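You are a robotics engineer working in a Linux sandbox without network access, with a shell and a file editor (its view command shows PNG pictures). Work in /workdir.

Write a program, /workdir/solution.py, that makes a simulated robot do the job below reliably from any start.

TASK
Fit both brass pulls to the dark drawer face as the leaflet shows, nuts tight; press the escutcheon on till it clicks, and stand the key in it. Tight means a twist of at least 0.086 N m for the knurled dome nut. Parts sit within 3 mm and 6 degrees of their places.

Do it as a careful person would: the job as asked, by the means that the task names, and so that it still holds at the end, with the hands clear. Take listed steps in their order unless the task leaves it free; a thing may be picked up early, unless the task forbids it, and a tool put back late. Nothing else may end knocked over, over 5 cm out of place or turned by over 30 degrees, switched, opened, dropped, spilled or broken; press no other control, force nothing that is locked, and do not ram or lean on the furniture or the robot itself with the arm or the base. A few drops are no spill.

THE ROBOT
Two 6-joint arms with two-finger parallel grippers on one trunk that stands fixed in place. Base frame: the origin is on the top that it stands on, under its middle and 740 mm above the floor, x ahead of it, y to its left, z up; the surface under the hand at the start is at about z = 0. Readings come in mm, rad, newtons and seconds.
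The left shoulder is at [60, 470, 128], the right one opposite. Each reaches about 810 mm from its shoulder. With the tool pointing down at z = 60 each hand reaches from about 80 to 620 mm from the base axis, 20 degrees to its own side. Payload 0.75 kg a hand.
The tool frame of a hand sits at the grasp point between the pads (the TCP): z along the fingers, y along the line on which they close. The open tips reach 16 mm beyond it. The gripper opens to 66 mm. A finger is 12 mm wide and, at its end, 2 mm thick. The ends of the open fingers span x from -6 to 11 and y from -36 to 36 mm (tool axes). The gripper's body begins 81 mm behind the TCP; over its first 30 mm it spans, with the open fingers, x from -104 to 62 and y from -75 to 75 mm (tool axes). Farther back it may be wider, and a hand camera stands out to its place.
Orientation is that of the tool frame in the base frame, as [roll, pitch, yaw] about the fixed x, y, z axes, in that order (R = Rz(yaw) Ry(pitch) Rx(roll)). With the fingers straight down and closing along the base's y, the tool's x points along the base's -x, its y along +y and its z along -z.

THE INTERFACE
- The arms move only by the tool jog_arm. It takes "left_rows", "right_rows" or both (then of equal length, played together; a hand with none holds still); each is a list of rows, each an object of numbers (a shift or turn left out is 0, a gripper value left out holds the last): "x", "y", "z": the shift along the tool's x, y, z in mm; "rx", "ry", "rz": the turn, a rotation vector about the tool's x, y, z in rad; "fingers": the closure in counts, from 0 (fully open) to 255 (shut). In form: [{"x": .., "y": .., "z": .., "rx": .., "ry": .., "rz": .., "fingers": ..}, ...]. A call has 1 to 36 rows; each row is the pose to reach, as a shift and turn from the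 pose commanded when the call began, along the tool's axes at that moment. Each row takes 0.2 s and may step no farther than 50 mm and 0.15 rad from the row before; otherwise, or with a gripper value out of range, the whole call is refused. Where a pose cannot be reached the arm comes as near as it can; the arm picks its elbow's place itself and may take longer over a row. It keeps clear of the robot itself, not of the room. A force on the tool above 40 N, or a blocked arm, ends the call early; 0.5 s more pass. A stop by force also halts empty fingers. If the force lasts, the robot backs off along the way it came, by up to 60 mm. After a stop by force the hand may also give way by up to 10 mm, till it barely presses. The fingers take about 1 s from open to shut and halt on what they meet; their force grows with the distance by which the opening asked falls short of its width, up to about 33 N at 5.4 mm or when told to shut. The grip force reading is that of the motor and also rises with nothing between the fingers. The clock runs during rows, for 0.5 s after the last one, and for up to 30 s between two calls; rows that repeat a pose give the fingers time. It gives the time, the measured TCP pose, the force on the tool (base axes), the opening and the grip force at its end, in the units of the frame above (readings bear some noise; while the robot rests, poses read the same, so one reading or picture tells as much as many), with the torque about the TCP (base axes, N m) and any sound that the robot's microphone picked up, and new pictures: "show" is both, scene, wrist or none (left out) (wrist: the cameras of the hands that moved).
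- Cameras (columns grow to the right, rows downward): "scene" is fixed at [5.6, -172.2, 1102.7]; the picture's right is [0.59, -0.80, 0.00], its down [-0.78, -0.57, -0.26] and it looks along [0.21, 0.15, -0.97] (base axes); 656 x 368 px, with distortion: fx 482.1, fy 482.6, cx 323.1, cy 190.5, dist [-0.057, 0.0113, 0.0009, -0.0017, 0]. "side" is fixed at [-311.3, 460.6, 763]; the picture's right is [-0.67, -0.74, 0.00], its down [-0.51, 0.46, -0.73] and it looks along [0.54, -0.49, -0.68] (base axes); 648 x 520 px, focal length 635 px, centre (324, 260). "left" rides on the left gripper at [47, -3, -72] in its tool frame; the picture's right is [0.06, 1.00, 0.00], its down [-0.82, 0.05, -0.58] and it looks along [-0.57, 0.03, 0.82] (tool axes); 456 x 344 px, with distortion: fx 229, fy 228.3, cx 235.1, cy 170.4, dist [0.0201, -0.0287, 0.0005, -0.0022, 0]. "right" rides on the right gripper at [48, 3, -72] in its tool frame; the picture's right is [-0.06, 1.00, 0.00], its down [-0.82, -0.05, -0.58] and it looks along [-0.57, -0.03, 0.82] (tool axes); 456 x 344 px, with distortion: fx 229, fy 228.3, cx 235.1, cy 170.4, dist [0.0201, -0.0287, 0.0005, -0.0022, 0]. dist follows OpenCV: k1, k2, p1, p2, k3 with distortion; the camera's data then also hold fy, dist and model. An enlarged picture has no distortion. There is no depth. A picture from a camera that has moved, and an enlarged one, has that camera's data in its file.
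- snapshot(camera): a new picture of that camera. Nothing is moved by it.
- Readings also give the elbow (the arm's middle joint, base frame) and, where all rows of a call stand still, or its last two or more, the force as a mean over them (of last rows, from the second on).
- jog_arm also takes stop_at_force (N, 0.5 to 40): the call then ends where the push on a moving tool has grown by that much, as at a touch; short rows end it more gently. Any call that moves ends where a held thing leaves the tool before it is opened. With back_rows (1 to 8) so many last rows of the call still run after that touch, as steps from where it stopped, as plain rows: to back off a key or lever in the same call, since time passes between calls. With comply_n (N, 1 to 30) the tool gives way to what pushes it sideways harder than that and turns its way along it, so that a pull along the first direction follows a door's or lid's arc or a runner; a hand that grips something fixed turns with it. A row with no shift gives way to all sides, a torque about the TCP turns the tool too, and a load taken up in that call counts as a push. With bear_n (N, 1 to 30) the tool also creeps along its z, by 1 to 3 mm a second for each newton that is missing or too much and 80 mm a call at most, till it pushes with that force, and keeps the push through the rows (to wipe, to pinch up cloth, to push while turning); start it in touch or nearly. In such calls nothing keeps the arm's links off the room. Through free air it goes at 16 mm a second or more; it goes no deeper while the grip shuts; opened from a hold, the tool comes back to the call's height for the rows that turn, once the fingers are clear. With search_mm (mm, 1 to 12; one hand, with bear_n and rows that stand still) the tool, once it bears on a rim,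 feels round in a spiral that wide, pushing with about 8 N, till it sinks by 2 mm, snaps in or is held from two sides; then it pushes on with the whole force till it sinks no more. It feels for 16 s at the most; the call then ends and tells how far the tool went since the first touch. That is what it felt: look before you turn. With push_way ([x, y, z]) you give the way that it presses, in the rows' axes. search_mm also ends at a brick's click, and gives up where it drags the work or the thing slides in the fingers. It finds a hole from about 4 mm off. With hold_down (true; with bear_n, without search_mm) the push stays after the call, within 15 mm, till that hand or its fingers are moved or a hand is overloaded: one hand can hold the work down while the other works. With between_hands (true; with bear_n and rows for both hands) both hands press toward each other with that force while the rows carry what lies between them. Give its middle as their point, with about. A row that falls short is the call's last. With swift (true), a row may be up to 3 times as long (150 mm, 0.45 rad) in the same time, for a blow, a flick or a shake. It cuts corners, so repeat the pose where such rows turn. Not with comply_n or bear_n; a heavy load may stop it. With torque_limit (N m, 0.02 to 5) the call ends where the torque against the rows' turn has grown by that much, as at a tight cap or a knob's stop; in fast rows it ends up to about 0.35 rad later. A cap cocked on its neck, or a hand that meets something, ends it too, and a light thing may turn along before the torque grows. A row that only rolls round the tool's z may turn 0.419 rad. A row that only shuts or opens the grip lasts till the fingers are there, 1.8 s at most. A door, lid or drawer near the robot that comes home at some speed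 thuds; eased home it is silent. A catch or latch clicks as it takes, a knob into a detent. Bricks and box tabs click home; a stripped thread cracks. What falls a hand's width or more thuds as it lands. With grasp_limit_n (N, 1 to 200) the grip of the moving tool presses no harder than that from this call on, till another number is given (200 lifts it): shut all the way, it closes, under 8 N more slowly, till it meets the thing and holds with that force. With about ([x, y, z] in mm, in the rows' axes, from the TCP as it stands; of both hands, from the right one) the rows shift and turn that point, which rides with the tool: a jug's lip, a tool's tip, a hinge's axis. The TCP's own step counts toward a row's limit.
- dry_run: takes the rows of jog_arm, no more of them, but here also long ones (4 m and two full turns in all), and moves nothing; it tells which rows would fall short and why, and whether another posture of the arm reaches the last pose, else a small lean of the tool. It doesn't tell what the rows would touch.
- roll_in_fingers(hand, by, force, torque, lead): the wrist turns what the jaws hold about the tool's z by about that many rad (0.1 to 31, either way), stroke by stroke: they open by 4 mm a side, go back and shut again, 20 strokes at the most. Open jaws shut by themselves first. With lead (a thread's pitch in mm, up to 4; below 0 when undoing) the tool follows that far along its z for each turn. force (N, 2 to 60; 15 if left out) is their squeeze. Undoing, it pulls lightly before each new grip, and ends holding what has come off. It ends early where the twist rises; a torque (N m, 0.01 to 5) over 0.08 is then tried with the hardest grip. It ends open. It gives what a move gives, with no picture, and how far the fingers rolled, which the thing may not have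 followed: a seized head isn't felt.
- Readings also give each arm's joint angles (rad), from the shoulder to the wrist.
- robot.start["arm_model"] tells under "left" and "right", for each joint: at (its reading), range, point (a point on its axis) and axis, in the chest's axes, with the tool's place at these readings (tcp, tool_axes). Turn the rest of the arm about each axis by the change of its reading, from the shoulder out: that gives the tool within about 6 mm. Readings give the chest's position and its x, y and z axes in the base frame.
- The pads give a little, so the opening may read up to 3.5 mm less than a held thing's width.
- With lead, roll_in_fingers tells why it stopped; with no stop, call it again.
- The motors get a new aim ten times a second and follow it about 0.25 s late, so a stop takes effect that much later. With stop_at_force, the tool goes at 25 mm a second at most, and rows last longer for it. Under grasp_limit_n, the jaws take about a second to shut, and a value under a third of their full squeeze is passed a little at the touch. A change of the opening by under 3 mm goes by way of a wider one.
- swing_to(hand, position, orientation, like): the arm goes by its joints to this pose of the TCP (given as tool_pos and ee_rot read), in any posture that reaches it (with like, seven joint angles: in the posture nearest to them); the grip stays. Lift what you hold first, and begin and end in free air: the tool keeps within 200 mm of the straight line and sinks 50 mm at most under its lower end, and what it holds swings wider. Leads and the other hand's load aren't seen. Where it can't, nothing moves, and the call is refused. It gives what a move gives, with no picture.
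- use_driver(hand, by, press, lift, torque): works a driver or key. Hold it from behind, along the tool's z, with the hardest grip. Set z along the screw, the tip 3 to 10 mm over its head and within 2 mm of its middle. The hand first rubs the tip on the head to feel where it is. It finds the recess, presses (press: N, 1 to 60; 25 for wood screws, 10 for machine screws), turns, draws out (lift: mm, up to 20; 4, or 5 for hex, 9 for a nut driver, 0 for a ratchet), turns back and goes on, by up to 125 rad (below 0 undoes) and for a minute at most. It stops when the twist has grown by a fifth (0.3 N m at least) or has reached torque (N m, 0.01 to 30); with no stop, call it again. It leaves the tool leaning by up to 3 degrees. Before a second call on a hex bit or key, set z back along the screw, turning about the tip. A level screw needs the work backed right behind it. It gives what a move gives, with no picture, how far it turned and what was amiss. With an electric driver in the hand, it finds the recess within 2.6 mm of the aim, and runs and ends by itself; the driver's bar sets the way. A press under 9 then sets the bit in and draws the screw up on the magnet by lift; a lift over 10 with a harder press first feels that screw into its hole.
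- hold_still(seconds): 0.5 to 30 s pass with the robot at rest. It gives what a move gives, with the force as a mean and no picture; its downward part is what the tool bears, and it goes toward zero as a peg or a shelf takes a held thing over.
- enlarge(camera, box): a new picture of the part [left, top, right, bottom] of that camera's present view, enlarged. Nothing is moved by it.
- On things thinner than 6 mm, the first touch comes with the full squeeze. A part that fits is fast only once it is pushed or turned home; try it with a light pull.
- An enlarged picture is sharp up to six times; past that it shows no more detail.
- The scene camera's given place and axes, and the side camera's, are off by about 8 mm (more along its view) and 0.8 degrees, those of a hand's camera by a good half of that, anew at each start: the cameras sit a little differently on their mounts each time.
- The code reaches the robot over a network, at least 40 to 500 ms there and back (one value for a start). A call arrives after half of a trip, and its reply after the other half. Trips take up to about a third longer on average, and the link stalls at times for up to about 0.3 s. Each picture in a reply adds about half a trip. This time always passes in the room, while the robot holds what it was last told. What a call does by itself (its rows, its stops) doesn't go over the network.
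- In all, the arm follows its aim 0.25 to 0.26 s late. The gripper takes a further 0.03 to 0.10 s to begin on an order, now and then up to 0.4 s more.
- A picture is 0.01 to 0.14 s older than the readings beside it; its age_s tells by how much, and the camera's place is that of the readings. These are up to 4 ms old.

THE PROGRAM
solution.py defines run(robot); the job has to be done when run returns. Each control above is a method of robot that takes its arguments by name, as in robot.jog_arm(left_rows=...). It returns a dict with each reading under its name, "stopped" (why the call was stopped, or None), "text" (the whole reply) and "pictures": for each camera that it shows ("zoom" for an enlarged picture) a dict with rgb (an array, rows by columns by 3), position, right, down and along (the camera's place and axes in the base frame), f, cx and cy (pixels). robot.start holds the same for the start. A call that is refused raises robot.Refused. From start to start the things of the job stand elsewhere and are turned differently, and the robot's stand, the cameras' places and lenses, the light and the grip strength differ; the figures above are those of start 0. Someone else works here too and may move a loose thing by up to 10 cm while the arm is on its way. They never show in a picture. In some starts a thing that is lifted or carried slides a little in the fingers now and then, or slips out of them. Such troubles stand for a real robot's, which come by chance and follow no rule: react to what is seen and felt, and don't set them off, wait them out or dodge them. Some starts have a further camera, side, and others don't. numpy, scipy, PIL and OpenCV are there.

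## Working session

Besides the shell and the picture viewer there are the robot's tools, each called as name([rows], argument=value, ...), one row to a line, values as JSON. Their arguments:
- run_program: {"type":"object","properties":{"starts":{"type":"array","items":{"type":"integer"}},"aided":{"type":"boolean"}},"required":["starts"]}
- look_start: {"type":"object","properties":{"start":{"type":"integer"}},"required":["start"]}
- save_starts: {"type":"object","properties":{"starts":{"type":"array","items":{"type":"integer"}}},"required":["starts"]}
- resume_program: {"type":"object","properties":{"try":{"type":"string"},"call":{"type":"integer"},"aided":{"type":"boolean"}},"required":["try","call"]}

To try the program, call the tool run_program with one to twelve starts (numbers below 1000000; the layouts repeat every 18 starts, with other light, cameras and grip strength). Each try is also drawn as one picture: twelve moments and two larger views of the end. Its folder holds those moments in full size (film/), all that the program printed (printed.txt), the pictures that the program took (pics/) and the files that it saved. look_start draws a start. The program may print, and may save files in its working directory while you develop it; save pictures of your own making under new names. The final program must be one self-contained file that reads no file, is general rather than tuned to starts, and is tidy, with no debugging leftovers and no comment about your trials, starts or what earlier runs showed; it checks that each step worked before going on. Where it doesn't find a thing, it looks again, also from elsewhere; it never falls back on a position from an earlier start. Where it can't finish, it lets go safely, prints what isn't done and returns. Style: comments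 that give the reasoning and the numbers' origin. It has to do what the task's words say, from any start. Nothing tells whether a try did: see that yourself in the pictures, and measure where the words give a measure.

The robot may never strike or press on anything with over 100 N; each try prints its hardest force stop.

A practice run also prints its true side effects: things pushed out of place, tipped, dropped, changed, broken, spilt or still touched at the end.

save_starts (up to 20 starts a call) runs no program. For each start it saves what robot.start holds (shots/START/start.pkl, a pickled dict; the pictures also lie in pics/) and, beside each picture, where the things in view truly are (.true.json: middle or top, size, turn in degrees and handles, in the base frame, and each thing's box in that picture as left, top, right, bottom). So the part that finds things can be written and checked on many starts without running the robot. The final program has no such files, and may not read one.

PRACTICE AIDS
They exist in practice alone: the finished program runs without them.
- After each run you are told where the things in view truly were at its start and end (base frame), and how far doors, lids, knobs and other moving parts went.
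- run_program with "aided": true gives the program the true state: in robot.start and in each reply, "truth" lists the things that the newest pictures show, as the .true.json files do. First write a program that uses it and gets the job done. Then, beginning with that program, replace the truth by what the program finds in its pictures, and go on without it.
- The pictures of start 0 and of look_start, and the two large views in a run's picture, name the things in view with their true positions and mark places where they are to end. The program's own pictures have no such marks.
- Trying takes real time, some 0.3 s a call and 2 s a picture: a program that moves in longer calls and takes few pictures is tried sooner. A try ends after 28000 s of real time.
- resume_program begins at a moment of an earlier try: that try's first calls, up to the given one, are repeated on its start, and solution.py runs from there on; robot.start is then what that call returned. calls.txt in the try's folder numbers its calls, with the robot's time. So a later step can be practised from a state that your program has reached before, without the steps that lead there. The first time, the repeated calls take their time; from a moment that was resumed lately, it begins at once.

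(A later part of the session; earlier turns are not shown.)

```bash
cd /workdir && cat src/40_parts.py src/55_room.py
```

```text
# ---------------------------------------------------------------- the work
# Sizes in mm, measured in enlarged pictures. The drawer face and the parts share their
# axes when fitted: x along the row of studs, y away from the robot, z up.

FACE_HEIGHT = 36.0
FACE_HALF = np.array([175.0, 52.0])
STUD_HEIGHT = 21.0
STUD = Lathe([(0, 0), (2.4, 0), (2.4, 20.2), (1.7, STUD_HEIGHT), (0, STUD_HEIGHT)])
STUDS = np.array([(x, 4.0, 0.0) for x in (-143, -67, 67, 143)])
KEYHOLE = np.array([0.0, 12.0, 0.0])
PIN_HEIGHT = 5.5
TRAY_HEIGHT, REST_HEIGHT = 9.0, 19.0        # the trays, and the wooden rests on them


class Kind:
    """A sort of part: its shape, and the attitudes that it may be found lying in.

    Metal seen at a grazing angle mirrors what is round it and loses its own colour.
    shining lists what still shows it, as seen from above, the side and below."""

    def __init__(self, name, shape, attitudes, shining=None, metal="brass"):
        self.name, self.shape, self.attitudes, self.metal = name, shape, attitudes, metal
        self.shining = shining or [shape] * 3
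        self.round = isinstance(shape, Lathe)
        self.middle = middle_of(shape)
        self.size = 2 * np.linalg.norm(shape.cloud - self.middle, axis=1).max()

    def shine(self, way):
        """What shines when seen from that direction, in the part's axes."""
        return self.shining[1 - round(unit(way)[2] / 1.4)]

    def misses(self, pose, camera, rays):
        """By how much a camera's rays miss the whole part, and what shines of it."""
        shine = self.shine(pose.inverse()(camera.p))
        whole = miss_of(self.shape, pose, camera, rays)
        return whole, whole if shine is self.shape else miss_of(shine, pose, camera, rays)

    def outline_miss(self, pose, camera, rays):
        """Either outline may show as an edge, so the nearer one counts."""
        whole, shine = self.misses(pose, camera, rays)
        return np.where(np.abs(whole) < np.abs(shine), whole, shine)

    def lowest(self, pose):
        return float(pose(self.shape.cloud)[:, 2].min())

    @cached_property
    def silhouettes(self):
        """(mm per cell, pattern per attitude) as seen from above. A pattern adds up to
        1 over a band inside the outline and to -1 over a band outside it."""
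        cell = float(np.clip(self.size / 60, 0.5, 1.2))
        half = int((self.size / 2 + 4) / cell)
        x, y = np.mgrid[-half:half + 1, -half:half + 1] * cell
        rays = unit(np.stack([x, y, np.full(x.shape, -2000.0)], -1)).reshape(-1, 3)
        patterns = []
        for axes in self.attitudes:
            shine = self.shine(axes[2])
            miss = shine.miss(middle_of(shine) + 2000 * axes[2], rays @ axes).reshape(x.shape)
            inside, outside = (miss < 0) & (miss > -5), (miss > 1) & (miss < 4)
            patterns.append(np.float32(inside / inside.sum() - outside / outside.sum()))
        return cell, patterns


def turned_round(count, attitude=np.eye(3)):
    return [turn(UP * 2 * np.pi * n / count) @ attitude for n in range(count)]


ON_NECK_AND_RIM, ON_SIDE, ON_HEAD = (turn(X_AXIS * np.radians(angle)) for angle in (48, 90, 180))

# Origin: on the underside, between the holes.
PLATE = Kind("backplate", Sheet(mirrored([
    (0, 28), (7, 25), (11, 19.6), (13, 19), (14.5, 19.5), (20.5, 23), (22, 23.2), (23, 22.3),
    (26.3, 16.5), (28, 14.8), (35, 13.2), (37, 13.2), (47, 17.4), (48.5, 17.1), (49.3, 15.8),
    (47, 6), (52, 1), (52.2, 0), (52, -1), (46, -6), (46.7, -12.6), (46.2, -14), (45, -14.6),
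    (36, -13), (31, -19), (29.7, -19.6), (28.5, -19.3), (20, -15), (14.8, -20.7),
    (13.5, -21.3), (6, -19), (0, -24)]), [ring(38, 0, 3), ring(-38, 0, 3)], 2.0), turned_round(36))
LUGS = [(x, y, 4.0) for x in (-29.5, 29.5) for y in (-4.2, 4.2)]
OVER = Pose(turn(Y_AXIS * np.pi), (0, 0, 2.0))      # a plate turned over has the same outline

# Origin: on the underside, in the round of the keyhole.
ESCUTCHEON = Kind("escutcheon", Sheet(mirrored([
    (0, 24), (3.3, 22), (5.3, 16.8), (6.3, 16.3), (7.3, 16.7), (9.7, 19.2), (10.5, 19.2),
    (11.2, 18.6), (12.7, 13), (16.3, 11.3), (17.7, 11.3), (22.6, 14.7), (23.6, 14.3), (22.5, 5),
    (25, 0), (22, -5), (22.2, -11.6), (21.4, -12.3), (17.1, -10.8), (14.7, -15.9), (13.8, -16.3),
    (9.6, -12.6), (7, -17.4), (6.1, -17.8), (2.8, -15.8), (0, -20)]),
    [ring(16, 0, 1.7), ring(-16, 0, 1.7), ring(0, 0, 3.3), rectangle(-1.7, 1.7, -10.6, 0)], 1.6),
    turned_round(48))

# Origin: between the pivot ends, on the wire's axis. Half of it, as (x, y, radius):
HALF_BAIL = [(31.5, 0, 2), (25, 0, 2), (22.2, -1.2, 2), (21, -4, 2), (21, -9, 2), (22.5, -12, 2),
             (29.5, -18.5, 2), (31.5, -21.5, 2), (32, -24.5, 2), (31.3, -27.5, 2), (28, -33.5, 2),
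             (25, -36.7, 2), (21, -38, 2), (14.5, -38, 2), (12.5, -38, 2.8), (11, -38, 2.6),
             (6, -38, 3.6), (4, -38, 4), (0, -38, 4)]
BAIL = Kind("bail", Wire(*([(side * x, y, 0, r) for x, y, r in HALF_BAIL] for side in (-1, 1))),
            turned_round(36))

# Origin: in the middle of the underside. The collar stands on its narrow neck.
COLLAR_TOP = [(9, 11.7), (8.2, 12.5), (0, 12.5)]
COLLAR_SHAPE = Lathe([(0, 0), (4.3, 0), (4.3, 5.3), (9, 5.3)] + COLLAR_TOP)
COLLAR = Kind("collar", COLLAR_SHAPE,
              [np.eye(3), ON_HEAD] + turned_round(8, ON_SIDE) + turned_round(8, ON_NECK_AND_RIM),
              [Lathe([(0, 11.3), (9, 11.3)] + COLLAR_TOP), COLLAR_SHAPE,
               Lathe([(0, 5.3), (9, 5.3), (9, 5.9), (0, 5.9)])])
NUT_TOP = [(7.45, 7.6), (6.5, 9), (5.9, 11.2), (4.2, 13), (1.8, 13.9), (0, 14.1)]
NUT_SHAPE = Lathe([(0, 0), (7.45, 0)] + NUT_TOP)
NUT = Kind("nut", NUT_SHAPE, [np.eye(3)] + turned_round(12, ON_SIDE),
           [Lathe([(0, 3), (7.45, 3)] + NUT_TOP), NUT_SHAPE, NUT_SHAPE])

# Origin: at the shank's foot. The oval bow and the bit lie in the y-z plane.
BOW_MIDDLE = 49.0
BOW = [(0, 10.8 * np.sin(a), BOW_MIDDLE + 8.65 * np.cos(a), 2.0) for a in np.linspace(0, 2 * np.pi, 41)]
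SHANK = Lathe([(0, 0), (2.5, 0), (2.5, 20), (2.5, 37.3), (3.3, 37.9), (3.3, 40), (0, 40)])
BIT = Sheet(rectangle(-9.9, -2.2, -9.7, 0), [], 2.0), Pose(turn(Y_AXIS * np.pi / 2), (-1, 0, 0))
KEY_SHAPE = Joined((Wire(BOW), Pose()), (SHANK, Pose()), BIT)
KEY = Kind("key", KEY_SHAPE, turned_round(24)[:12], [Wire(BOW, [(0, 0, 40, 2.2), (0, 0, 38.9, 3.3)])] * 3, "steel")
WHOLE_KEY = Kind("key", KEY_SHAPE, [], metal="dim")     # as it shows against a plain ground
# The hole for shank and bit in the top of the key's block, which is 17 mm above the key's foot.
KEYWAY = Figure(mirrored([(0, 3.8), (3.8, 3.8), (3.8, -3.8), (1.8, -3.8), (1.8, -10.3), (0, -10.3)]))
ABOUT_FACE = level(0, 0, 0, np.pi)
FLAT = PLATE, BAIL, ESCUTCHEON


# ---------------------------------------------------------------- fitting parts to pictures

def refined(kind, pose, views, spread, reaches, axes=np.eye(3), pivot=None):
    """The pose at which the part's outline falls on the pictures' edges.

    spread is how far it may shift (mm) and turn (rad) along the given axes, about its
    middle or the pivot; reaches lists, round by round, how far off edges are sought."""
    pivot = kind.middle if pivot is None else pivot

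    def moved(x):
        R = turn(axes @ x[3:]) @ pose.R
        return Pose(R, pose(pivot) + axes @ x[:3] - R @ pivot)

    def misfit(x):
        trial = moved(x)
        return np.concatenate([kind.outline_miss(trial, view.camera, rays) for view, rays in sights])

    x = np.zeros(6)
    for within in reaches:
        sights = [(view, edges_near(kind, moved(x), view, within)) for view in views]
        x, _ = robust_fit(misfit, x, spread, [within / 2, within / 4, within / 8], np.zeros(6))
    return moved(x)


def edges_near(kind, pose, view, within, most=150):
    """Rays to the edges of metal that pass near the part's outline."""
    rays = view.local_rays(view.edges(kind.metal))
    offset = view.camera.inverse()(pose(kind.middle))
    rays = rays[np.linalg.norm(np.cross(rays, offset), axis=1) < kind.size / 2 + within]
    return thinned(rays[np.abs(kind.outline_miss(pose, view.camera, rays)) < within], most)


def agreement(kind, pose, views):
    """How well the part at that pose explains the pictures: 1 if it is all metal just
    inside its outline and none just outside, 0 if there is no telling the two apart."""
    scores = []
    for view in views:
        corners = view.pixels(pose(kind.shape.cloud))
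        low, high = corners.min(0), corners.max(0)
        low, high = low - 0.12 * (high - low).max(), high + 0.12 * (high - low).max()
        pixels = np.stack(np.meshgrid(*np.linspace(low, high, 90).T), -1).reshape(-1, 2)
        metal, plain = view.sample(view.mask(kind.metal), pixels)
        whole, shine = kind.misses(pose, view.camera, view.local_rays(pixels))
        inside, outside = plain & (shine < -0.2) & (shine > -1.6), plain & (whole > 0.3) & (whole < 1.7)
        if min(inside.sum(), outside.sum()) > 20:
            scores.append(metal[inside].mean() - metal[outside].mean())
    return float(np.mean(scores)) if scores else 0.0


# ---------------------------------------------------------------- the room

def hand_points():
    """The gripper's body as the interface gives it, and its camera, in the tool frame."""
    xs, ys = np.linspace(-104, 62, 7), np.linspace(-75, 75, 7)
    return np.array([(x, y, -81) for x in xs for y in ys]
                    + [(x, y, -135) for x in xs[::2] for y in ys[::2]]
                    + [(64, y, -60) for y in (-21, 21)])


def finger_points(gap, heights=(0, 6, 12, 20, 30, 45, 65)):
    """Points on both fingers at some heights above their tips (see finger_rim)."""
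    return np.array([(x, side * y, TIPS - h) for h in heights for side in (-1, 1)
                     for x in np.linspace(-1.8 - 0.355 * h, 8.2 + 0.187 * h, 3)
                     for y in (gap / 2, gap / 2 + 2 + 0.47 * h)])


HAND_POINTS = hand_points()
PADS_MIDDLE = np.array([3.2, 0, TIPS])      # between the fingertips, in the tool frame
PAUSE = 14.0            # so far above a part, the fingers are steered finely before they come down
TALL = 2000.0


class Room:
    """What stands on the bench, as heights on a grid, and the ways round it.

    There are three maps. close is true to size, for the fingers at work. near has
    everything 8 mm broader, and the arm must keep out of it. wide has everything
    22 mm broader, and the arm keeps out of it where it can."""

    CELL, LOW = 2.5, np.array([-300.0, -900.0])

    def __init__(self, arms):
        self.x, self.y = np.float32(np.mgrid[self.LOW[0]:850:self.CELL, self.LOW[1]:900:self.CELL])
        self.cells = np.stack([self.x, self.y, 0 * self.x], -1)
        # The camera mast at the origin, and the arms' feet. The robot itself keeps
        # a wider berth round those, as dry_run tells it.
        self.robot = np.max([self.disc((0, 0), 32, TALL), self.disc((0, 0), 50, 80)]
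                            + [self.disc(arm.shoulder, radius, height) for arm in arms
                               for radius, height in ((102, 30), (70, 85), (48, 170))], axis=0)
        self.berth = np.max([self.disc(arm.shoulder, 90, 150) for arm in arms], axis=0)
        self.close, self.near = self.robot, self.spread(self.robot, 8)
        self.wide = self.spread(np.maximum(self.robot, self.berth), 22)
        self.spurned = []       # tool poses at which a grip has failed

    def disc(self, centre, radius, height):
        return np.float32(height) * (np.hypot(self.x - centre[0], self.y - centre[1]) < radius)

    def spread(self, heights, by):
        size = 2 * round(by / self.CELL) + 1
        return cv2.dilate(np.float32(heights), cv2.getStructuringElement(cv2.MORPH_ELLIPSE, (size, size)))

    def at(self, grid, points):
        index = np.rint((np.asarray(points)[..., :2] - self.LOW) / self.CELL).astype(int)
        index = np.clip(index, 0, np.array(grid.shape) - 1)
        return grid[index[..., 0], index[..., 1]]

    def chart(self, views, face):
        """Maps the bench from the survey's pictures."""
        counts = np.zeros((2, 4) + self.x.shape, np.uint8)
        for view in views:
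            paper = view.grey & (view.light > 0.7 * np.percentile(view.light, 80))
            layers = np.stack([np.ones_like(paper), view.bench, paper, view.brown], -1)
            for count, height in zip(counts, (0, TRAY_HEIGHT)):
                pixels = np.concatenate([view.pixels(strip + UP * height) for strip in np.array_split(self.cells, 10)])
                values, plain = view.sample(layers, pixels)
                count += np.moveaxis(values, -1, 0) * plain
        seen, bench, paper, _ = counts[0]
        # A tray is where the pictures show brown wood, and not the bench, at both heights.
        sighted, blue, _, brown = counts.sum(0)
        self.trays = np.zeros(self.x.shape)
        cells = face.inverse()(self.cells)[..., :2]
        for patch in patches(opened((blue < 0.2 * sighted) & (brown > 0.4 * sighted), 3), 800):
            # Its corners blur, but it is a rectangle that lies square to the drawer face.
            low, high = np.percentile(cells[patch[:, 1], patch[:, 0]], (1, 99), axis=0)
            self.trays[np.all((cells > low - 4) & (cells < high + 4), axis=-1)] = TRAY_HEIGHT
        x, y = np.moveaxis(cells, -1, 0)
        # The bench stands in a corner: walls run along its right end and its back.
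        walls = (x > 690 - 10) | (y > 430 - 10)
        self.bare = closed(bench > 0, 11) & ~walls & (self.robot == 0) & (self.x > -30) & (x > -670)
        board = (np.abs(x) < FACE_HALF[0] + 1) & (np.abs(y) < FACE_HALF[1] + 1)
        cleats = (np.abs(np.abs(x) - 130) < 20) & (np.abs(y) < 72)      # four blocks, 30 mm high, hold it
        self.board = board
        self.bare &= ~board & ~cleats
        self.leaflet = self.slope((bench == 0) & (paper > 0.4 * seen) & (y > 60) & ~walls)
        self.fixed = np.max([self.robot, TALL * walls, FACE_HEIGHT * board, 30.0 * cleats, self.leaflet]
                            + [self.disc(face(stud), 10, FACE_HEIGHT + 29) for stud in STUDS], axis=0)
        # Where a loose part may lie: on the bench or a tray, within reach.
        self.open = (self.fixed == 0) & (self.x > -30) & (self.x < 600) & (x > -670)
        # Trays with their rests, and the things lying at the back, stay under 28 mm.
        self.low = 28.0 * ((bench == 0) & (seen > 0) & ~self.bare & (self.x > 100))

    def slope(self, paper):
        """The leaflet's heights: from its front edge it leans back at 54 degrees, up to 265 mm."""
        found = patches(opened(closed(paper, 9), 7), 2000)
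        if not found:
            raise Trouble("the leaflet is not in view, so the way round it is unknown")
        mask = np.zeros(paper.shape, np.uint8)
        cv2.fillConvexPoly(mask, cv2.convexHull(np.int32(max(found, key=len))), 1)
        mask = grown(mask, 2)
        behind = np.cumsum(np.maximum.accumulate(mask, axis=0), axis=0) * self.CELL
        return np.minimum(behind * 1.38, 275) * (behind < 260)

    def furnish(self, loose):
        """Makes the maps; loose lists the (place, radius, height) of movable things."""
        self.close, heights, free = np.maximum(self.fixed, self.trays), np.maximum(self.fixed, self.low), self.bare
        for place, radius, height in loose:
            disc = self.disc(place, radius, height)
            heights, free = np.maximum(heights, disc), free & (disc == 0)
            if height > 70:
                self.close = np.maximum(self.close, disc)
        self.near = self.spread(heights, 8)
        self.wide = self.spread(np.max([heights, self.berth, self.spread(self.leaflet, 15)], axis=0), 22)
        self.space = cv2.distanceTransform(free.astype(np.uint8), cv2.DIST_L2, 5) * self.CELL

    # -- how much room there is

    def margins(self, arm, q, fingers=True):
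        """The arm's least height over the near and the wide map, in mm.

        It counts the hand's body, the forearm (100 mm thick) and, unless they are at
        work, the fingers with what they hold."""
        tool = arm.tool_at(q)
        plane = turn(UP * q[0])
        knuckle = arm.shoulder + plane @ (300 * np.sin(q[1]), 0, 300 * np.cos(q[1]))
        axis = np.linspace(knuckle, tool.p - HAND * tool.R[:, 2], 9)
        rim = np.c_[ring(0, 0, 30, 4), np.full(4, -50)] @ plane.T
        points = np.r_[tool(HAND_POINTS), (axis[:, None] + rim).reshape(-1, 3)]
        if fingers:
            points = np.r_[points, tool(np.r_[finger_points(arm.gap, (0, 30, 65)), arm.load])]
        return [float(np.min(points[:, 2] - self.at(grid, points))) for grid in (self.near, self.wide)]

    def admits(self, arm, pose):
        """Whether the arm can stand at the pose with its fingers in free air."""
        return arm.reaches(pose) and self.margins(arm, arm.solve(pose))[1] > 8

    def squeeze(self, arm, tool, rise):
        """A cost for working at the pose and coming down to it from rise mm above;
        infinite if the arm does not reach or does not fit."""
        if not (arm.reaches(tool) and arm.reaches(tool.raised(rise))):
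            return np.inf
        # Close to its foot, the arm leans farther back toward the wall as the hand rises.
        near, wide = np.min([self.margins(arm, arm.solve(tool.raised(height)), fingers=False)
                             for height in (0, rise + 20)], axis=0)
        # The wrist is 540 mm out when the elbow has 55 degrees left to straighten, and
        # 578 mm at 35 degrees. Any straighter, the arm cannot be steered finely.
        stretch = max(length(tool.p - HAND * tool.R[:, 2] - arm.shoulder) - 540, 0) / 38
        return np.inf if near < 5 or stretch > 1 else 3 * (wide < 5) + stretch + 0.1 * abs(arm.solve(tool)[5])

    def finger_squeeze(self, tool, gaps):
        """A cost for the fingers' nearness to fixed things, on the way down and as they shut."""
        points = tool(np.concatenate([finger_points(gap) for gap in gaps]))
        heights = self.at(self.close, points[:, None] + np.c_[ring(0, 0, 3, 6), np.zeros(6)])
        inside = (points[:, 2:] < heights) & (heights > points[:, 2].min() + 4)     # not their floor
        return np.inf if inside.all(1).any() else 0.3 * inside.sum()

    def approach_squeeze(self, arm, tool, gap):
        """The same on the slanting way down to a pose: where the hand pauses, and halfway down a tray's edge."""
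        return max(self.finger_squeeze(arm.poised(tool, PADS_MIDDLE, height), [gap])
                   for height in (PAUSE, TRAY_HEIGHT / 2))

    def spurns(self, tool):
        """Whether the fingers would come down just as they have once failed to."""
        pads = [(3.2, -15, TIPS), (3.2, 15, TIPS)]
        return any(np.linalg.norm(tool(pads)[:, None] - other(pads), axis=2).min(1).max() < 3
                   and angle_between(tool.R[:, 2], other.R[:, 2]) < 0.12 for other in self.spurned)

    def in_sight(self, eye, points, grid):
        steps = np.linspace(points, np.broadcast_to(eye, np.shape(points)), 60)[1:]
        return np.all(steps[..., 2] > self.at(grid, steps), axis=0)

    # -- getting about

    def perch(self, arm, pose):
        """The pose raised as little as will put it in free air."""
        heights = np.arange(0, 100, 12)
        margins = np.array([self.margins(arm, np.clip(arm.solve(pose.raised(height)), LOWEST, HIGHEST))
                            for height in heights])
        return pose.raised(heights[np.argmax(np.minimum(margins[:, 0], 18) + 100 * (margins[:, 1] > 18))])

    def go(self, arm, pose, rest=2):
        """Takes the arm to a pose: straight up into free air, across, and straight down."""
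        start, end = self.perch(arm, arm.tool), self.perch(arm, pose)
        first, last = (np.clip(arm.solve(p), LOWEST, HIGHEST) for p in (start, end))
        least = min(8, self.margins(arm, first)[0], self.margins(arm, last)[0]) - 3
        routes = [[]] + [[aloft(arm, start, height, radii, heading), aloft(arm, end, height, radii, heading)]
                         for height in (0, 125, 175, 235) for radii in ((0, 900), (320, 500), (320, 380))
                         for heading in (2.0, 1.1)]
        best = np.inf, None
        for route in routes:
            path = [first]
            for point in route + [end]:
                path += arm.line(path[-1], point)
            near, wide = np.array([self.margins(arm, q) for q in path]).T
            cost = np.sum(wide < 12) + len(path) / 20
            if near.min() >= max(least, -20) and cost < best[0]:
                best = cost, route
                if wide.min() >= 12:
                    break
        if best[1] is None:
            raise Trouble(f"there is no clear way for the {arm.name} arm")
        poses, before = [], arm.tool
        for point in [start] + best[1] + [end, pose]:
            if length(point.p - before.p) + 100 * length(turn_of(point.R @ before.R.T)) > 0.5:
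                poses.append(point)
            before = point
        arm.move(*(poses or [pose]), rest=rest)


def aloft(arm, pose, height, radii, heading):
    """The pose at no less than that height, within the given distances of the shoulder,
    and swung no farther toward the other arm than the heading; 1.1 rad clears the mast."""
    out = (pose.p - arm.shoulder) * (1, 1, 0)
    swing = turn(UP * arm.side * max(-arm.side * angle_about(UP, X_AXIS, out) - heading, 0))
    place = arm.shoulder + swing @ unit(out) * np.clip(length(out), *radii)
    return Pose(swing @ pose.R, (*place[:2], max(pose.p[2], height)))


def hand_axes(yaw, tilt):
    """Fingers down, tipped toward the camera's side by tilt, then turned about the upright."""
    return turn(UP * yaw) @ turn(Y_AXIS * tilt) @ DOWN


def fanned(arm, heading, radius, height, tilt):
    """A pose in the arm's own plane; degrees, with the heading counted toward the other arm."""
    yaw = -arm.side * np.radians(heading)
    place = arm.shoulder[:2] + radius * np.array([np.cos(yaw), np.sin(yaw)])
    return Pose(hand_axes(yaw, np.radians(tilt)), (*place, height))


def sighting_pose(arm, point, yaw, tilt, distance):
    """The tool's pose that shows a point just beyond the fingertips, 15 degrees off their line."""
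    axes = hand_axes(yaw, tilt)
    return Pose(axes, point - axes @ (arm.mount.p + distance * np.array([-0.257, 0, 0.966])))


def viewpoints(room, arm, point, size, tilt_wanted=0.1):
    """Two poses 70 mm apart from which the arm sees a thing well, or None."""
    rim = point + np.c_[ring(0, 0, 0.4 * size, 8), np.zeros(8)]
    options = []
    for tilt, yaw, distance in product((0, 0.25, -0.25, 0.5, -0.5, 0.75), AROUND, (170, 215)):
        middle = sighting_pose(arm, point, yaw, tilt, distance)
        if arm.reaches(middle):
            poses = [middle @ Pose(p=Y_AXIS * side) for side in (-35, 35)]
            hidden = 1 - np.mean([room.in_sight(pose(arm.mount.p), rim, room.fixed) for pose in poses])
            options.append((2 * abs(tilt - tilt_wanted) + 0.1 * abs(arm.solve(middle)[5])
                            + 4 * hidden + distance / 100 + 0.2 * DICE.random(), poses))
    for _, poses in sorted(options, key=lambda option: option[0]):
        if all(room.admits(arm, pose) for pose in poses):
            return sorted(poses, key=lambda pose: length(pose.p - arm.tool.p))
    return None
```

```bash
cd /workdir && cat src/50_arm.py
```

```text
# ---------------------------------------------------------------- the arm

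# Link lengths from the robot's arm model; the upper arm is cranked by CRANK rad.
UPPER_ARM, FOREARM, HAND, CRANK = 305.9, 300.0, 199.8, 0.1959
# The model's joint ranges less 0.05 rad for offsets and lag, with the elbow up and short
# of straight, and the wrist bent downward. Joints are counted alike on both arms.
LOWEST = np.array([-3.0, -1.76, 0.5, -3.0, 0.15, -3.0])
HIGHEST = np.array([3.0, 1.17, 3.05, 3.0, 2.15, 3.0])
TIPS = 16.0             # the fingertips' z in the tool frame
WIDEST = 66.0


def forward(q):
    """The tool's pose as seen from the shoulder."""
    plane = turn(UP * q[0])
    upper, fore = q[1] + CRANK, q[1] + q[2]
    wrist = plane @ (UPPER_ARM * np.sin(upper) + FOREARM * np.sin(fore), 0,
                     UPPER_ARM * np.cos(upper) + FOREARM * np.cos(fore))
    axes = plane @ turn(Y_AXIS * fore) @ turn(UP * q[3]) @ turn(Y_AXIS * q[4]) @ turn(UP * q[5])
    return Pose(axes, wrist + HAND * axes[:, 2])


def backward(pose):
    """The joints for such a pose; if it is too far, the arm points at it, all but straight."""
    wrist = pose.p - HAND * pose.R[:, 2]
    bend = np.arccos(np.clip((wrist @ wrist - UPPER_ARM ** 2 - FOREARM ** 2)
                             / (2 * UPPER_ARM * FOREARM), -1, np.cos(0.13)))
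    upper = (np.arctan2(length(wrist[:2]), wrist[2])
             - np.arctan2(FOREARM * np.sin(bend), UPPER_ARM + FOREARM * np.cos(bend)))
    waist = np.arctan2(wrist[1], wrist[0])
    rest = (turn(UP * waist) @ turn(Y_AXIS * (upper + bend))).T @ pose.R
    return np.array([waist, upper - CRANK, bend + CRANK, np.arctan2(rest[1, 2], rest[0, 2]),
                     np.arccos(np.clip(rest[2, 2], -1, 1)), np.arctan2(rest[2, 1], -rest[2, 0])])


def lag(q, way):
    """By how much the soft joints rest beyond their command, when last moved that way.

    Weight makes shoulder and elbow sag, and friction holds every joint back; the
    figures are in rad, fitted to where the arm comes to rest in many postures."""
    shoulder = 0.016 * np.sin(q[1] + CRANK) + 0.010 * np.sin(q[1] + q[2])
    return (np.array([0, shoulder, 0.011 * np.sin(q[1] + q[2]), 0, 0, 0])
            - way * np.array([0.0045, 0.0025 + 0.56 * abs(shoulder), 0.009, 0.002, 0.002, 0.006]))


def given_camera(picture):
    return Pose(orthonormal(np.c_[picture["right"], picture["down"], picture["along"]]), picture["position"])


def finger_rim(gap, side, height=30.0):
    """A finger's outline as the hand's camera sees it, in the tool frame.

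    It runs down the inner far edge, along the 10 mm tip and up the outer near
    edge; the slopes were fitted to enlarged pictures of the fingers."""
    y = gap / 2
    return np.array([(-1.8 - 0.355 * height, y + 0.096 * height, TIPS - height),
                     (-1.8, y, TIPS), (8.2, y, TIPS), (8.2, y + 1.5, TIPS),
                     (8.2 + 0.187 * height, y + 1.5 + 0.47 * height, TIPS - height)]) * (1, side, 1)


class Arm:
    """One arm: where it truly is, and how to get it to a pose in spite of its soft joints."""

    def __init__(self, robot, name, sounds):
        self.robot, self.name, self.sounds = robot, name, sounds
        start = robot.start
        self.shoulder = np.add(start["chest position"], start["arm_model"][name]["point"][1])
        self.side = np.sign(self.shoulder[1])
        self.offsets = np.zeros(6)          # true joint angles less those read
        self.base = Pose(p=self.shoulder)   # where the shoulder truly is
        self.learned = np.zeros((2, 6))     # further lag, moving backward and forward
        self.bias = np.zeros(3)             # of the position reading, against the pictures' data
        self.balance = np.ones(3)           # gains that undo the camera's colour cast
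        self.frictions = [0.12]             # what the wrist's roll has read when turning freely, in N m
        self.load = np.zeros((0, 3))        # points of what it holds, in the tool frame
        self.read(start)
        self.aim = self.q - lag(self.q, 0)  # the joints' command
        # Where the readings put the camera on the hand (the place is their mean over
        # many turns of the wrist), and where it truly sits.
        picture = start["pictures"][name]
        self.given_mount = Pose(self.tool.R.T @ given_camera(picture).R, (47.5, -2.85 * self.side, -71.7))
        self.mount = self.given_mount
        self.whole = View(picture, None)    # for its lens

    # -- where it is

    def read(self, reply):
        """The pose reads finer than the joints do, so the joints are taken from it."""
        self.reply = reply
        axes = Rotation.from_euler("xyz", reply[self.name + "_ee_rot"]).as_matrix()
        self.q = backward(Pose(axes, reply[self.name + "_tool_pos"] + self.bias - self.shoulder))
        self.gap = reply[self.name + "_finger_gap"]
        self.twist = reply[self.name + "_torque"][2]

    def ask(self, control, **arguments):
        """Calls one of the robot's controls, and notes the sounds that it reports."""
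        try:
            reply = control(**arguments)
        except self.robot.Refused as refusal:
            raise Trouble(f"the {self.name} arm refused a call: {refusal}") from refusal
        self.sounds += re.findall(r"\w+", " ".join(re.findall(r"^heard:(.*)", reply["text"], re.MULTILINE)))
        return reply

    def tool_at(self, q):
        return self.base @ forward(q + self.offsets)

    @property
    def tool(self):
        return self.tool_at(self.q)

    def solve(self, pose):
        q = backward(self.base.inverse() @ pose) - self.offsets
        q[5] = wrap(q[5])
        return q

    def over(self, pose, point):
        """How much higher a point (tool axes) is than the pose would have it."""
        return float(self.tool(point)[2] - pose(point)[2])

    def reaches(self, pose):
        q = self.solve(pose)
        return bool(np.all((q > LOWEST) & (q < HIGHEST)))

    # -- what it sees

    def look(self, point=None, size=0.0):
        """A picture from the hand; given a point, enlarged to about size mm round it."""
        if point is None:
            picture = self.ask(self.robot.snapshot, camera=self.name)["pictures"][self.name]
        else:
            local = self.tool.inverse()(point)
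            half = self.whole.lens[0, 0] * size / length(local - self.mount.p) / 2
            half = np.clip(half / self.whole.size[1], 1 / 12, 1 / 2) * self.whole.size
            centre = np.clip(self.whole.pixels(local, self.mount), half, self.whole.size - half)
            box = np.r_[centre - half, centre + half].tolist()
            picture = self.ask(self.robot.enlarge, camera=self.name, box=box)["pictures"]["zoom"]
        # The picture's own data are later and steadier than the last reading.
        tool = given_camera(picture) @ self.given_mount.inverse()
        bias = tool.p - self.reply[self.name + "_tool_pos"]
        self.bias += 0.25 * np.clip(bias - self.bias, -1, 1)
        self.q = backward(tool.moved(-self.shoulder))
        view = View(picture, self.tool @ self.mount, self.q, self.balance, bias)
        self.hide_fingers(view, self.gap)
        return view

    def hide_fingers(self, view, gap):
        """Marks the pixels behind the fingers and their carriages."""
        mask = np.zeros(view.hidden.shape, np.uint8)
        for side in (-1, 1):
            rim = np.r_[finger_rim(gap, side, 75)[:-1], finger_rim(gap, side, 46)[-1:]]
            rim = np.r_[rim, rim[[-1, 0]] + (0, 90 * side, 0)]
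            rim = np.concatenate([np.linspace(a, b, 8) for a, b in zip(rim, np.roll(rim, -1, 0))])
            cv2.fillPoly(mask, [np.int32(np.rint(view.pixels(rim, self.mount)))], 1)
        view.hidden = grown(mask, 1 + view.zoom)

    # -- how it moves

    def jog(self, rows, aim, may_stop=(), **options):
        """Plays rows that end at the joint command aim, and tells whether they were stopped.
        That is trouble, unless the reason has one of the words in may_stop."""
        self.read(self.ask(self.robot.jog_arm, **{self.name + "_rows": rows}, **options))
        stopped = self.reply["stopped"]
        # After a stop the robot holds the measured pose, making up for the sag itself.
        self.aim = self.q - lag(self.q, 0) if stopped else aim
        if stopped and not any(words in stopped for words in may_stop):
            raise Trouble(f"the {self.name} arm stopped: {stopped}")
        return bool(stopped)

    def row(self, aim):
        """A joint command as a row, which counts from the pose commanded before."""
        step = forward(self.aim).inverse() @ forward(aim)
        return dict(zip(("x", "y", "z", "rx", "ry", "rz"), np.r_[step.p, turn_of(step.R)].tolist()))

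    def send(self, aims, **fingers):
        """Plays joint commands, in as few calls as will hold them."""
        while len(aims):
            rows = []
            for aim in aims[:36]:
                rows.append(self.row(aim) | fingers)
                if length([rows[-1][axis] for axis in ("rx", "ry", "rz")]) > 2.9:
                    break       # beyond half a turn the vector flips
            self.jog(rows, aims[len(rows) - 1])
            aims = aims[len(rows):]

    def is_allowed(self, pose):
        """Whether the robot lets the hand go there. It keeps it up to 200 mm from its own foot."""
        out = (pose.p - self.shoulder) * (1, 1, 0)
        if length(out) > 215:
            return True
        # The dry run keeps quiet about a pose that is missed by up to 4 mm.
        q = self.solve(pose.moved(-4 * unit(out)))
        rows = [self.row(aim) for aim in np.linspace(self.aim, q - lag(q, 0), 5)[1:]]
        verdict = self.ask(self.robot.dry_run, **{self.name + "_rows": rows})
        return str(len(rows)) not in verdict.get(self.name + " hand would fall short", "").split("(")[0]

    def roll(self, angle, step=0.4, **options):
        """Turns the last joint alone; positive is clockwise with the fingers down."""
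        rows = [{"rz": float(a)} for a in np.linspace(0, angle, int(np.ceil(abs(angle) / step)) + 1)[1:]]
        return self.jog(rows + rows[-1:], self.aim + angle * np.eye(6)[5], **options)

    def aim_for(self, q, way):
        """The command that brings the joints to q, each moving its way (-1, 0 or 1)."""
        return q - lag(q, way) - ((1 - way) * self.learned[0] + (1 + way) * self.learned[1]) / 2

    def follow(self, path, rest=2, learn=False):
        """Moves through joint angles; a joint that need not move is left unloaded.

        The arm needs about a second to come to rest, so rest rows repeat the end.
        With learn, what it then still lacks is added to later commands."""
        aims, before = [self.aim], self.q
        for q in path:
            way = np.sign(q - before) * (np.abs(q - before) > 0.0004)
            aim = self.aim_for(q, way)
            step = forward(aims[-1]).inverse() @ forward(aim)
            # A row may go 50 mm and 0.15 rad.
            parts = int(max(length(step.p) / 46, length(turn_of(step.R)) / 0.14,
                            np.abs(aim - aims[-1]).max() / 0.2)) + 1
            aims.extend(np.linspace(aims[-1], aim, parts + 1)[1:])
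            before = q
        self.send(aims[1:] + aims[-1:] * rest)
        if learn:
            self.learned += 0.5 * np.clip(self.q - before, -0.008, 0.008) * (way == [[-1], [1]])
            self.learned = np.clip(self.learned, -0.015, 0.015)

    def line(self, start, pose, step=36.0):
        """Joint angles from joints start to the pose, eased at both ends.

        The tool keeps evenly to its height and to its distance from the shoulder, so
        it neither dips on the way nor cuts in close to the arm's own foot."""
        end = np.clip(self.solve(pose), LOWEST, HIGHEST)
        ends = [self.tool_at(q).p - self.shoulder for q in (start, end)]
        first, last = (np.array([length(p[:2]), np.arctan2(p[1], p[0]), p[2]]) for p in ends)
        turns = np.abs(end - start)
        rows = max(length(ends[1] - ends[0]) / step,
                   (turns[0] + turns[3:].max()) / 0.13 if turns[3:].max() > 0.3 else 0)
        speeds = np.minimum(np.arange(1, int(rows) + 2 + (rows > 1)), 2.0)
        speeds = np.minimum(speeds, speeds[::-1])
        path = []
        for part in np.cumsum(speeds) / speeds.sum():
            # Turning as the joints would keeps the wrist's roll within its range.
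            even = start + (end - start) * part
            radius, heading, height = first + (last - first) * part
            place = self.shoulder + (radius * np.cos(heading), radius * np.sin(heading), height)
            q = self.solve(Pose(self.tool_at(even).R, place))
            path.append(np.clip(even + wrap(q - even), LOWEST, HIGHEST))
        return path

    def path_through(self, poses, step=36.0):
        path = [self.q]
        for pose in poses:
            path += self.line(path[-1], pose, step)
        return path[1:]

    def move(self, *poses, step=36.0, rest=2):
        self.follow(self.path_through(poses, step), rest)

    def anchor(self):
        """Makes the command known exactly, by giving one afresh. Only in free air."""
        aim = self.aim_for(self.q, np.zeros(6))
        pose = forward(aim).moved(self.shoulder)
        self.read(self.ask(self.robot.swing_to, hand=self.name, position=pose.p.tolist(),
                           orientation=Rotation.from_matrix(pose.R).as_euler("xyz").tolist(),
                           like=list(self.reply[self.name + "_joint angles"])))
        self.aim = aim

    def levers(self, q, point):
        """How a point that rides with the tool moves with each of the three big joints."""
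        here = self.tool_at(q)(point)
        return np.array([(self.tool_at(q + 1e-4 * e)(point) - here) / 1e-4 for e in np.eye(6)[:3]]).T

    def lifted(self, q, point, height):
        """The joints q with the shoulder alone turned so that a point rises by that height."""
        q, wanted = q.copy(), self.tool_at(q)(point)[2] + height
        for _ in range(2):
            q[1] += (wanted - self.tool_at(q)(point)[2]) / self.levers(q, point)[2, 1]
        return q

    def poised(self, pose, point, height):
        """The pose from which the shoulder alone lowers a point by that height to the given pose."""
        return self.tool_at(self.lifted(self.solve(pose), point, height))

    def pinned(self, pose, point, slack):
        """Joints that put a point (tool axes) where the pose has it.

        The wrist joints stick and then jump by 0.008 rad, or 1.6 mm at the fingers. Those
        within slack (rad) stay as they are, and the big joints make up for them."""
        q = self.solve(pose)
        q[3:] = np.where(np.abs(q - self.q)[3:] < slack, self.q[3:], q[3:])
        for _ in range(2):
            q[:3] += np.linalg.solve(self.levers(q, point), pose(point) - self.tool_at(q)(point))
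        return q

    def settle(self, pose, point, above, within=0.5):
        """Holds a point above where the pose has it, so that the shoulder alone, in
        lowering it, takes it there to within so many mm.

        The joints move in jerks, so each try lands afresh, about a millimetre off.
        What counts as near enough therefore grows from try to try."""
        window = np.clip(0.6 * above, 1.5, 2.5)
        for allowed in within + 0.08 * np.arange(16):
            goal = self.lifted(self.pinned(pose, point, 0.024 * allowed), point, above)
            height = self.over(pose, point)
            miss = length(self.tool_at(self.lifted(self.q, point, -height))(point) - pose(point))
            if miss < allowed and abs(height - above) < window and np.all(goal[3:] == self.q[3:]):
                return
            # A joint that is good enough is left alone.
            levers = self.levers(goal, point)
            sideways = np.linalg.norm(levers[:2] - np.outer(levers[:2, 1], levers[2]) / levers[2, 1], axis=0)
            for joint in (0, 2):
                if abs(goal - self.q)[joint] * sideways[joint] < 0.65 * allowed:
                    goal[joint] = self.q[joint]
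            if abs((goal - self.q)[1] * levers[2, 1]) < window - 0.8 and abs(height - above) < window:
                goal[1] = self.q[1]
            self.follow([goal], rest=3, learn=True)
        raise Trouble(f"the {self.name} arm does not come to rest where it should")

    def sink(self, depth, point, further=False):
        """Lowers a point by the shoulder alone. What it meets holds it back at little force.

        Going further, the other joints keep their commands, as each new one shakes them."""
        path = np.linspace(self.q, self.lifted(self.q, point, -depth), 2 + int(abs(depth) / 3))[1:]
        if further:
            shoulder = np.eye(6)[1]
            aims = [np.where(shoulder, self.aim_for(q, shoulder * np.sign(depth)), self.aim) for q in path]
            self.send(aims + aims[-1:] * 2)
        else:
            self.follow(path)

    def give(self, point):
        """How far a point yields to a newton: about 1 mm at 450 mm from the shoulder,
        and less by the square nearer in."""
        return (self.levers(self.q, point)[2, 1] / 450) ** 2

    def lower(self, pose, point, push=0.0):
        """Sinks a point to the pose and push mm beyond, unless something holds it up; gives
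        the height that it has left. It goes by stages, each of which presses with about 15 N."""
        stage = np.clip(15 * self.give(point), 3, 20)
        further = False
        while True:
            height = self.over(pose, point)
            depth = min(height + push, stage)
            self.sink(depth, point, further)
            if depth < stage or height - self.over(pose, point) < 0.4 * depth:
                return self.over(pose, point)
            further = True

    def relax(self):
        """Takes off the push that the soft joints keep up against what the tool touches."""
        self.follow([self.q], rest=0)

    def grip(self, gap):
        """Opens or shuts the fingers to about that gap; the counts are from trials in air."""
        counts = np.interp(gap, (0, 9.9, 21.9, 34.8, 50.7, WIDEST), (255, 215, 170, 120, 60, 0))
        self.send([self.aim] * 2, fingers=int(counts))
```

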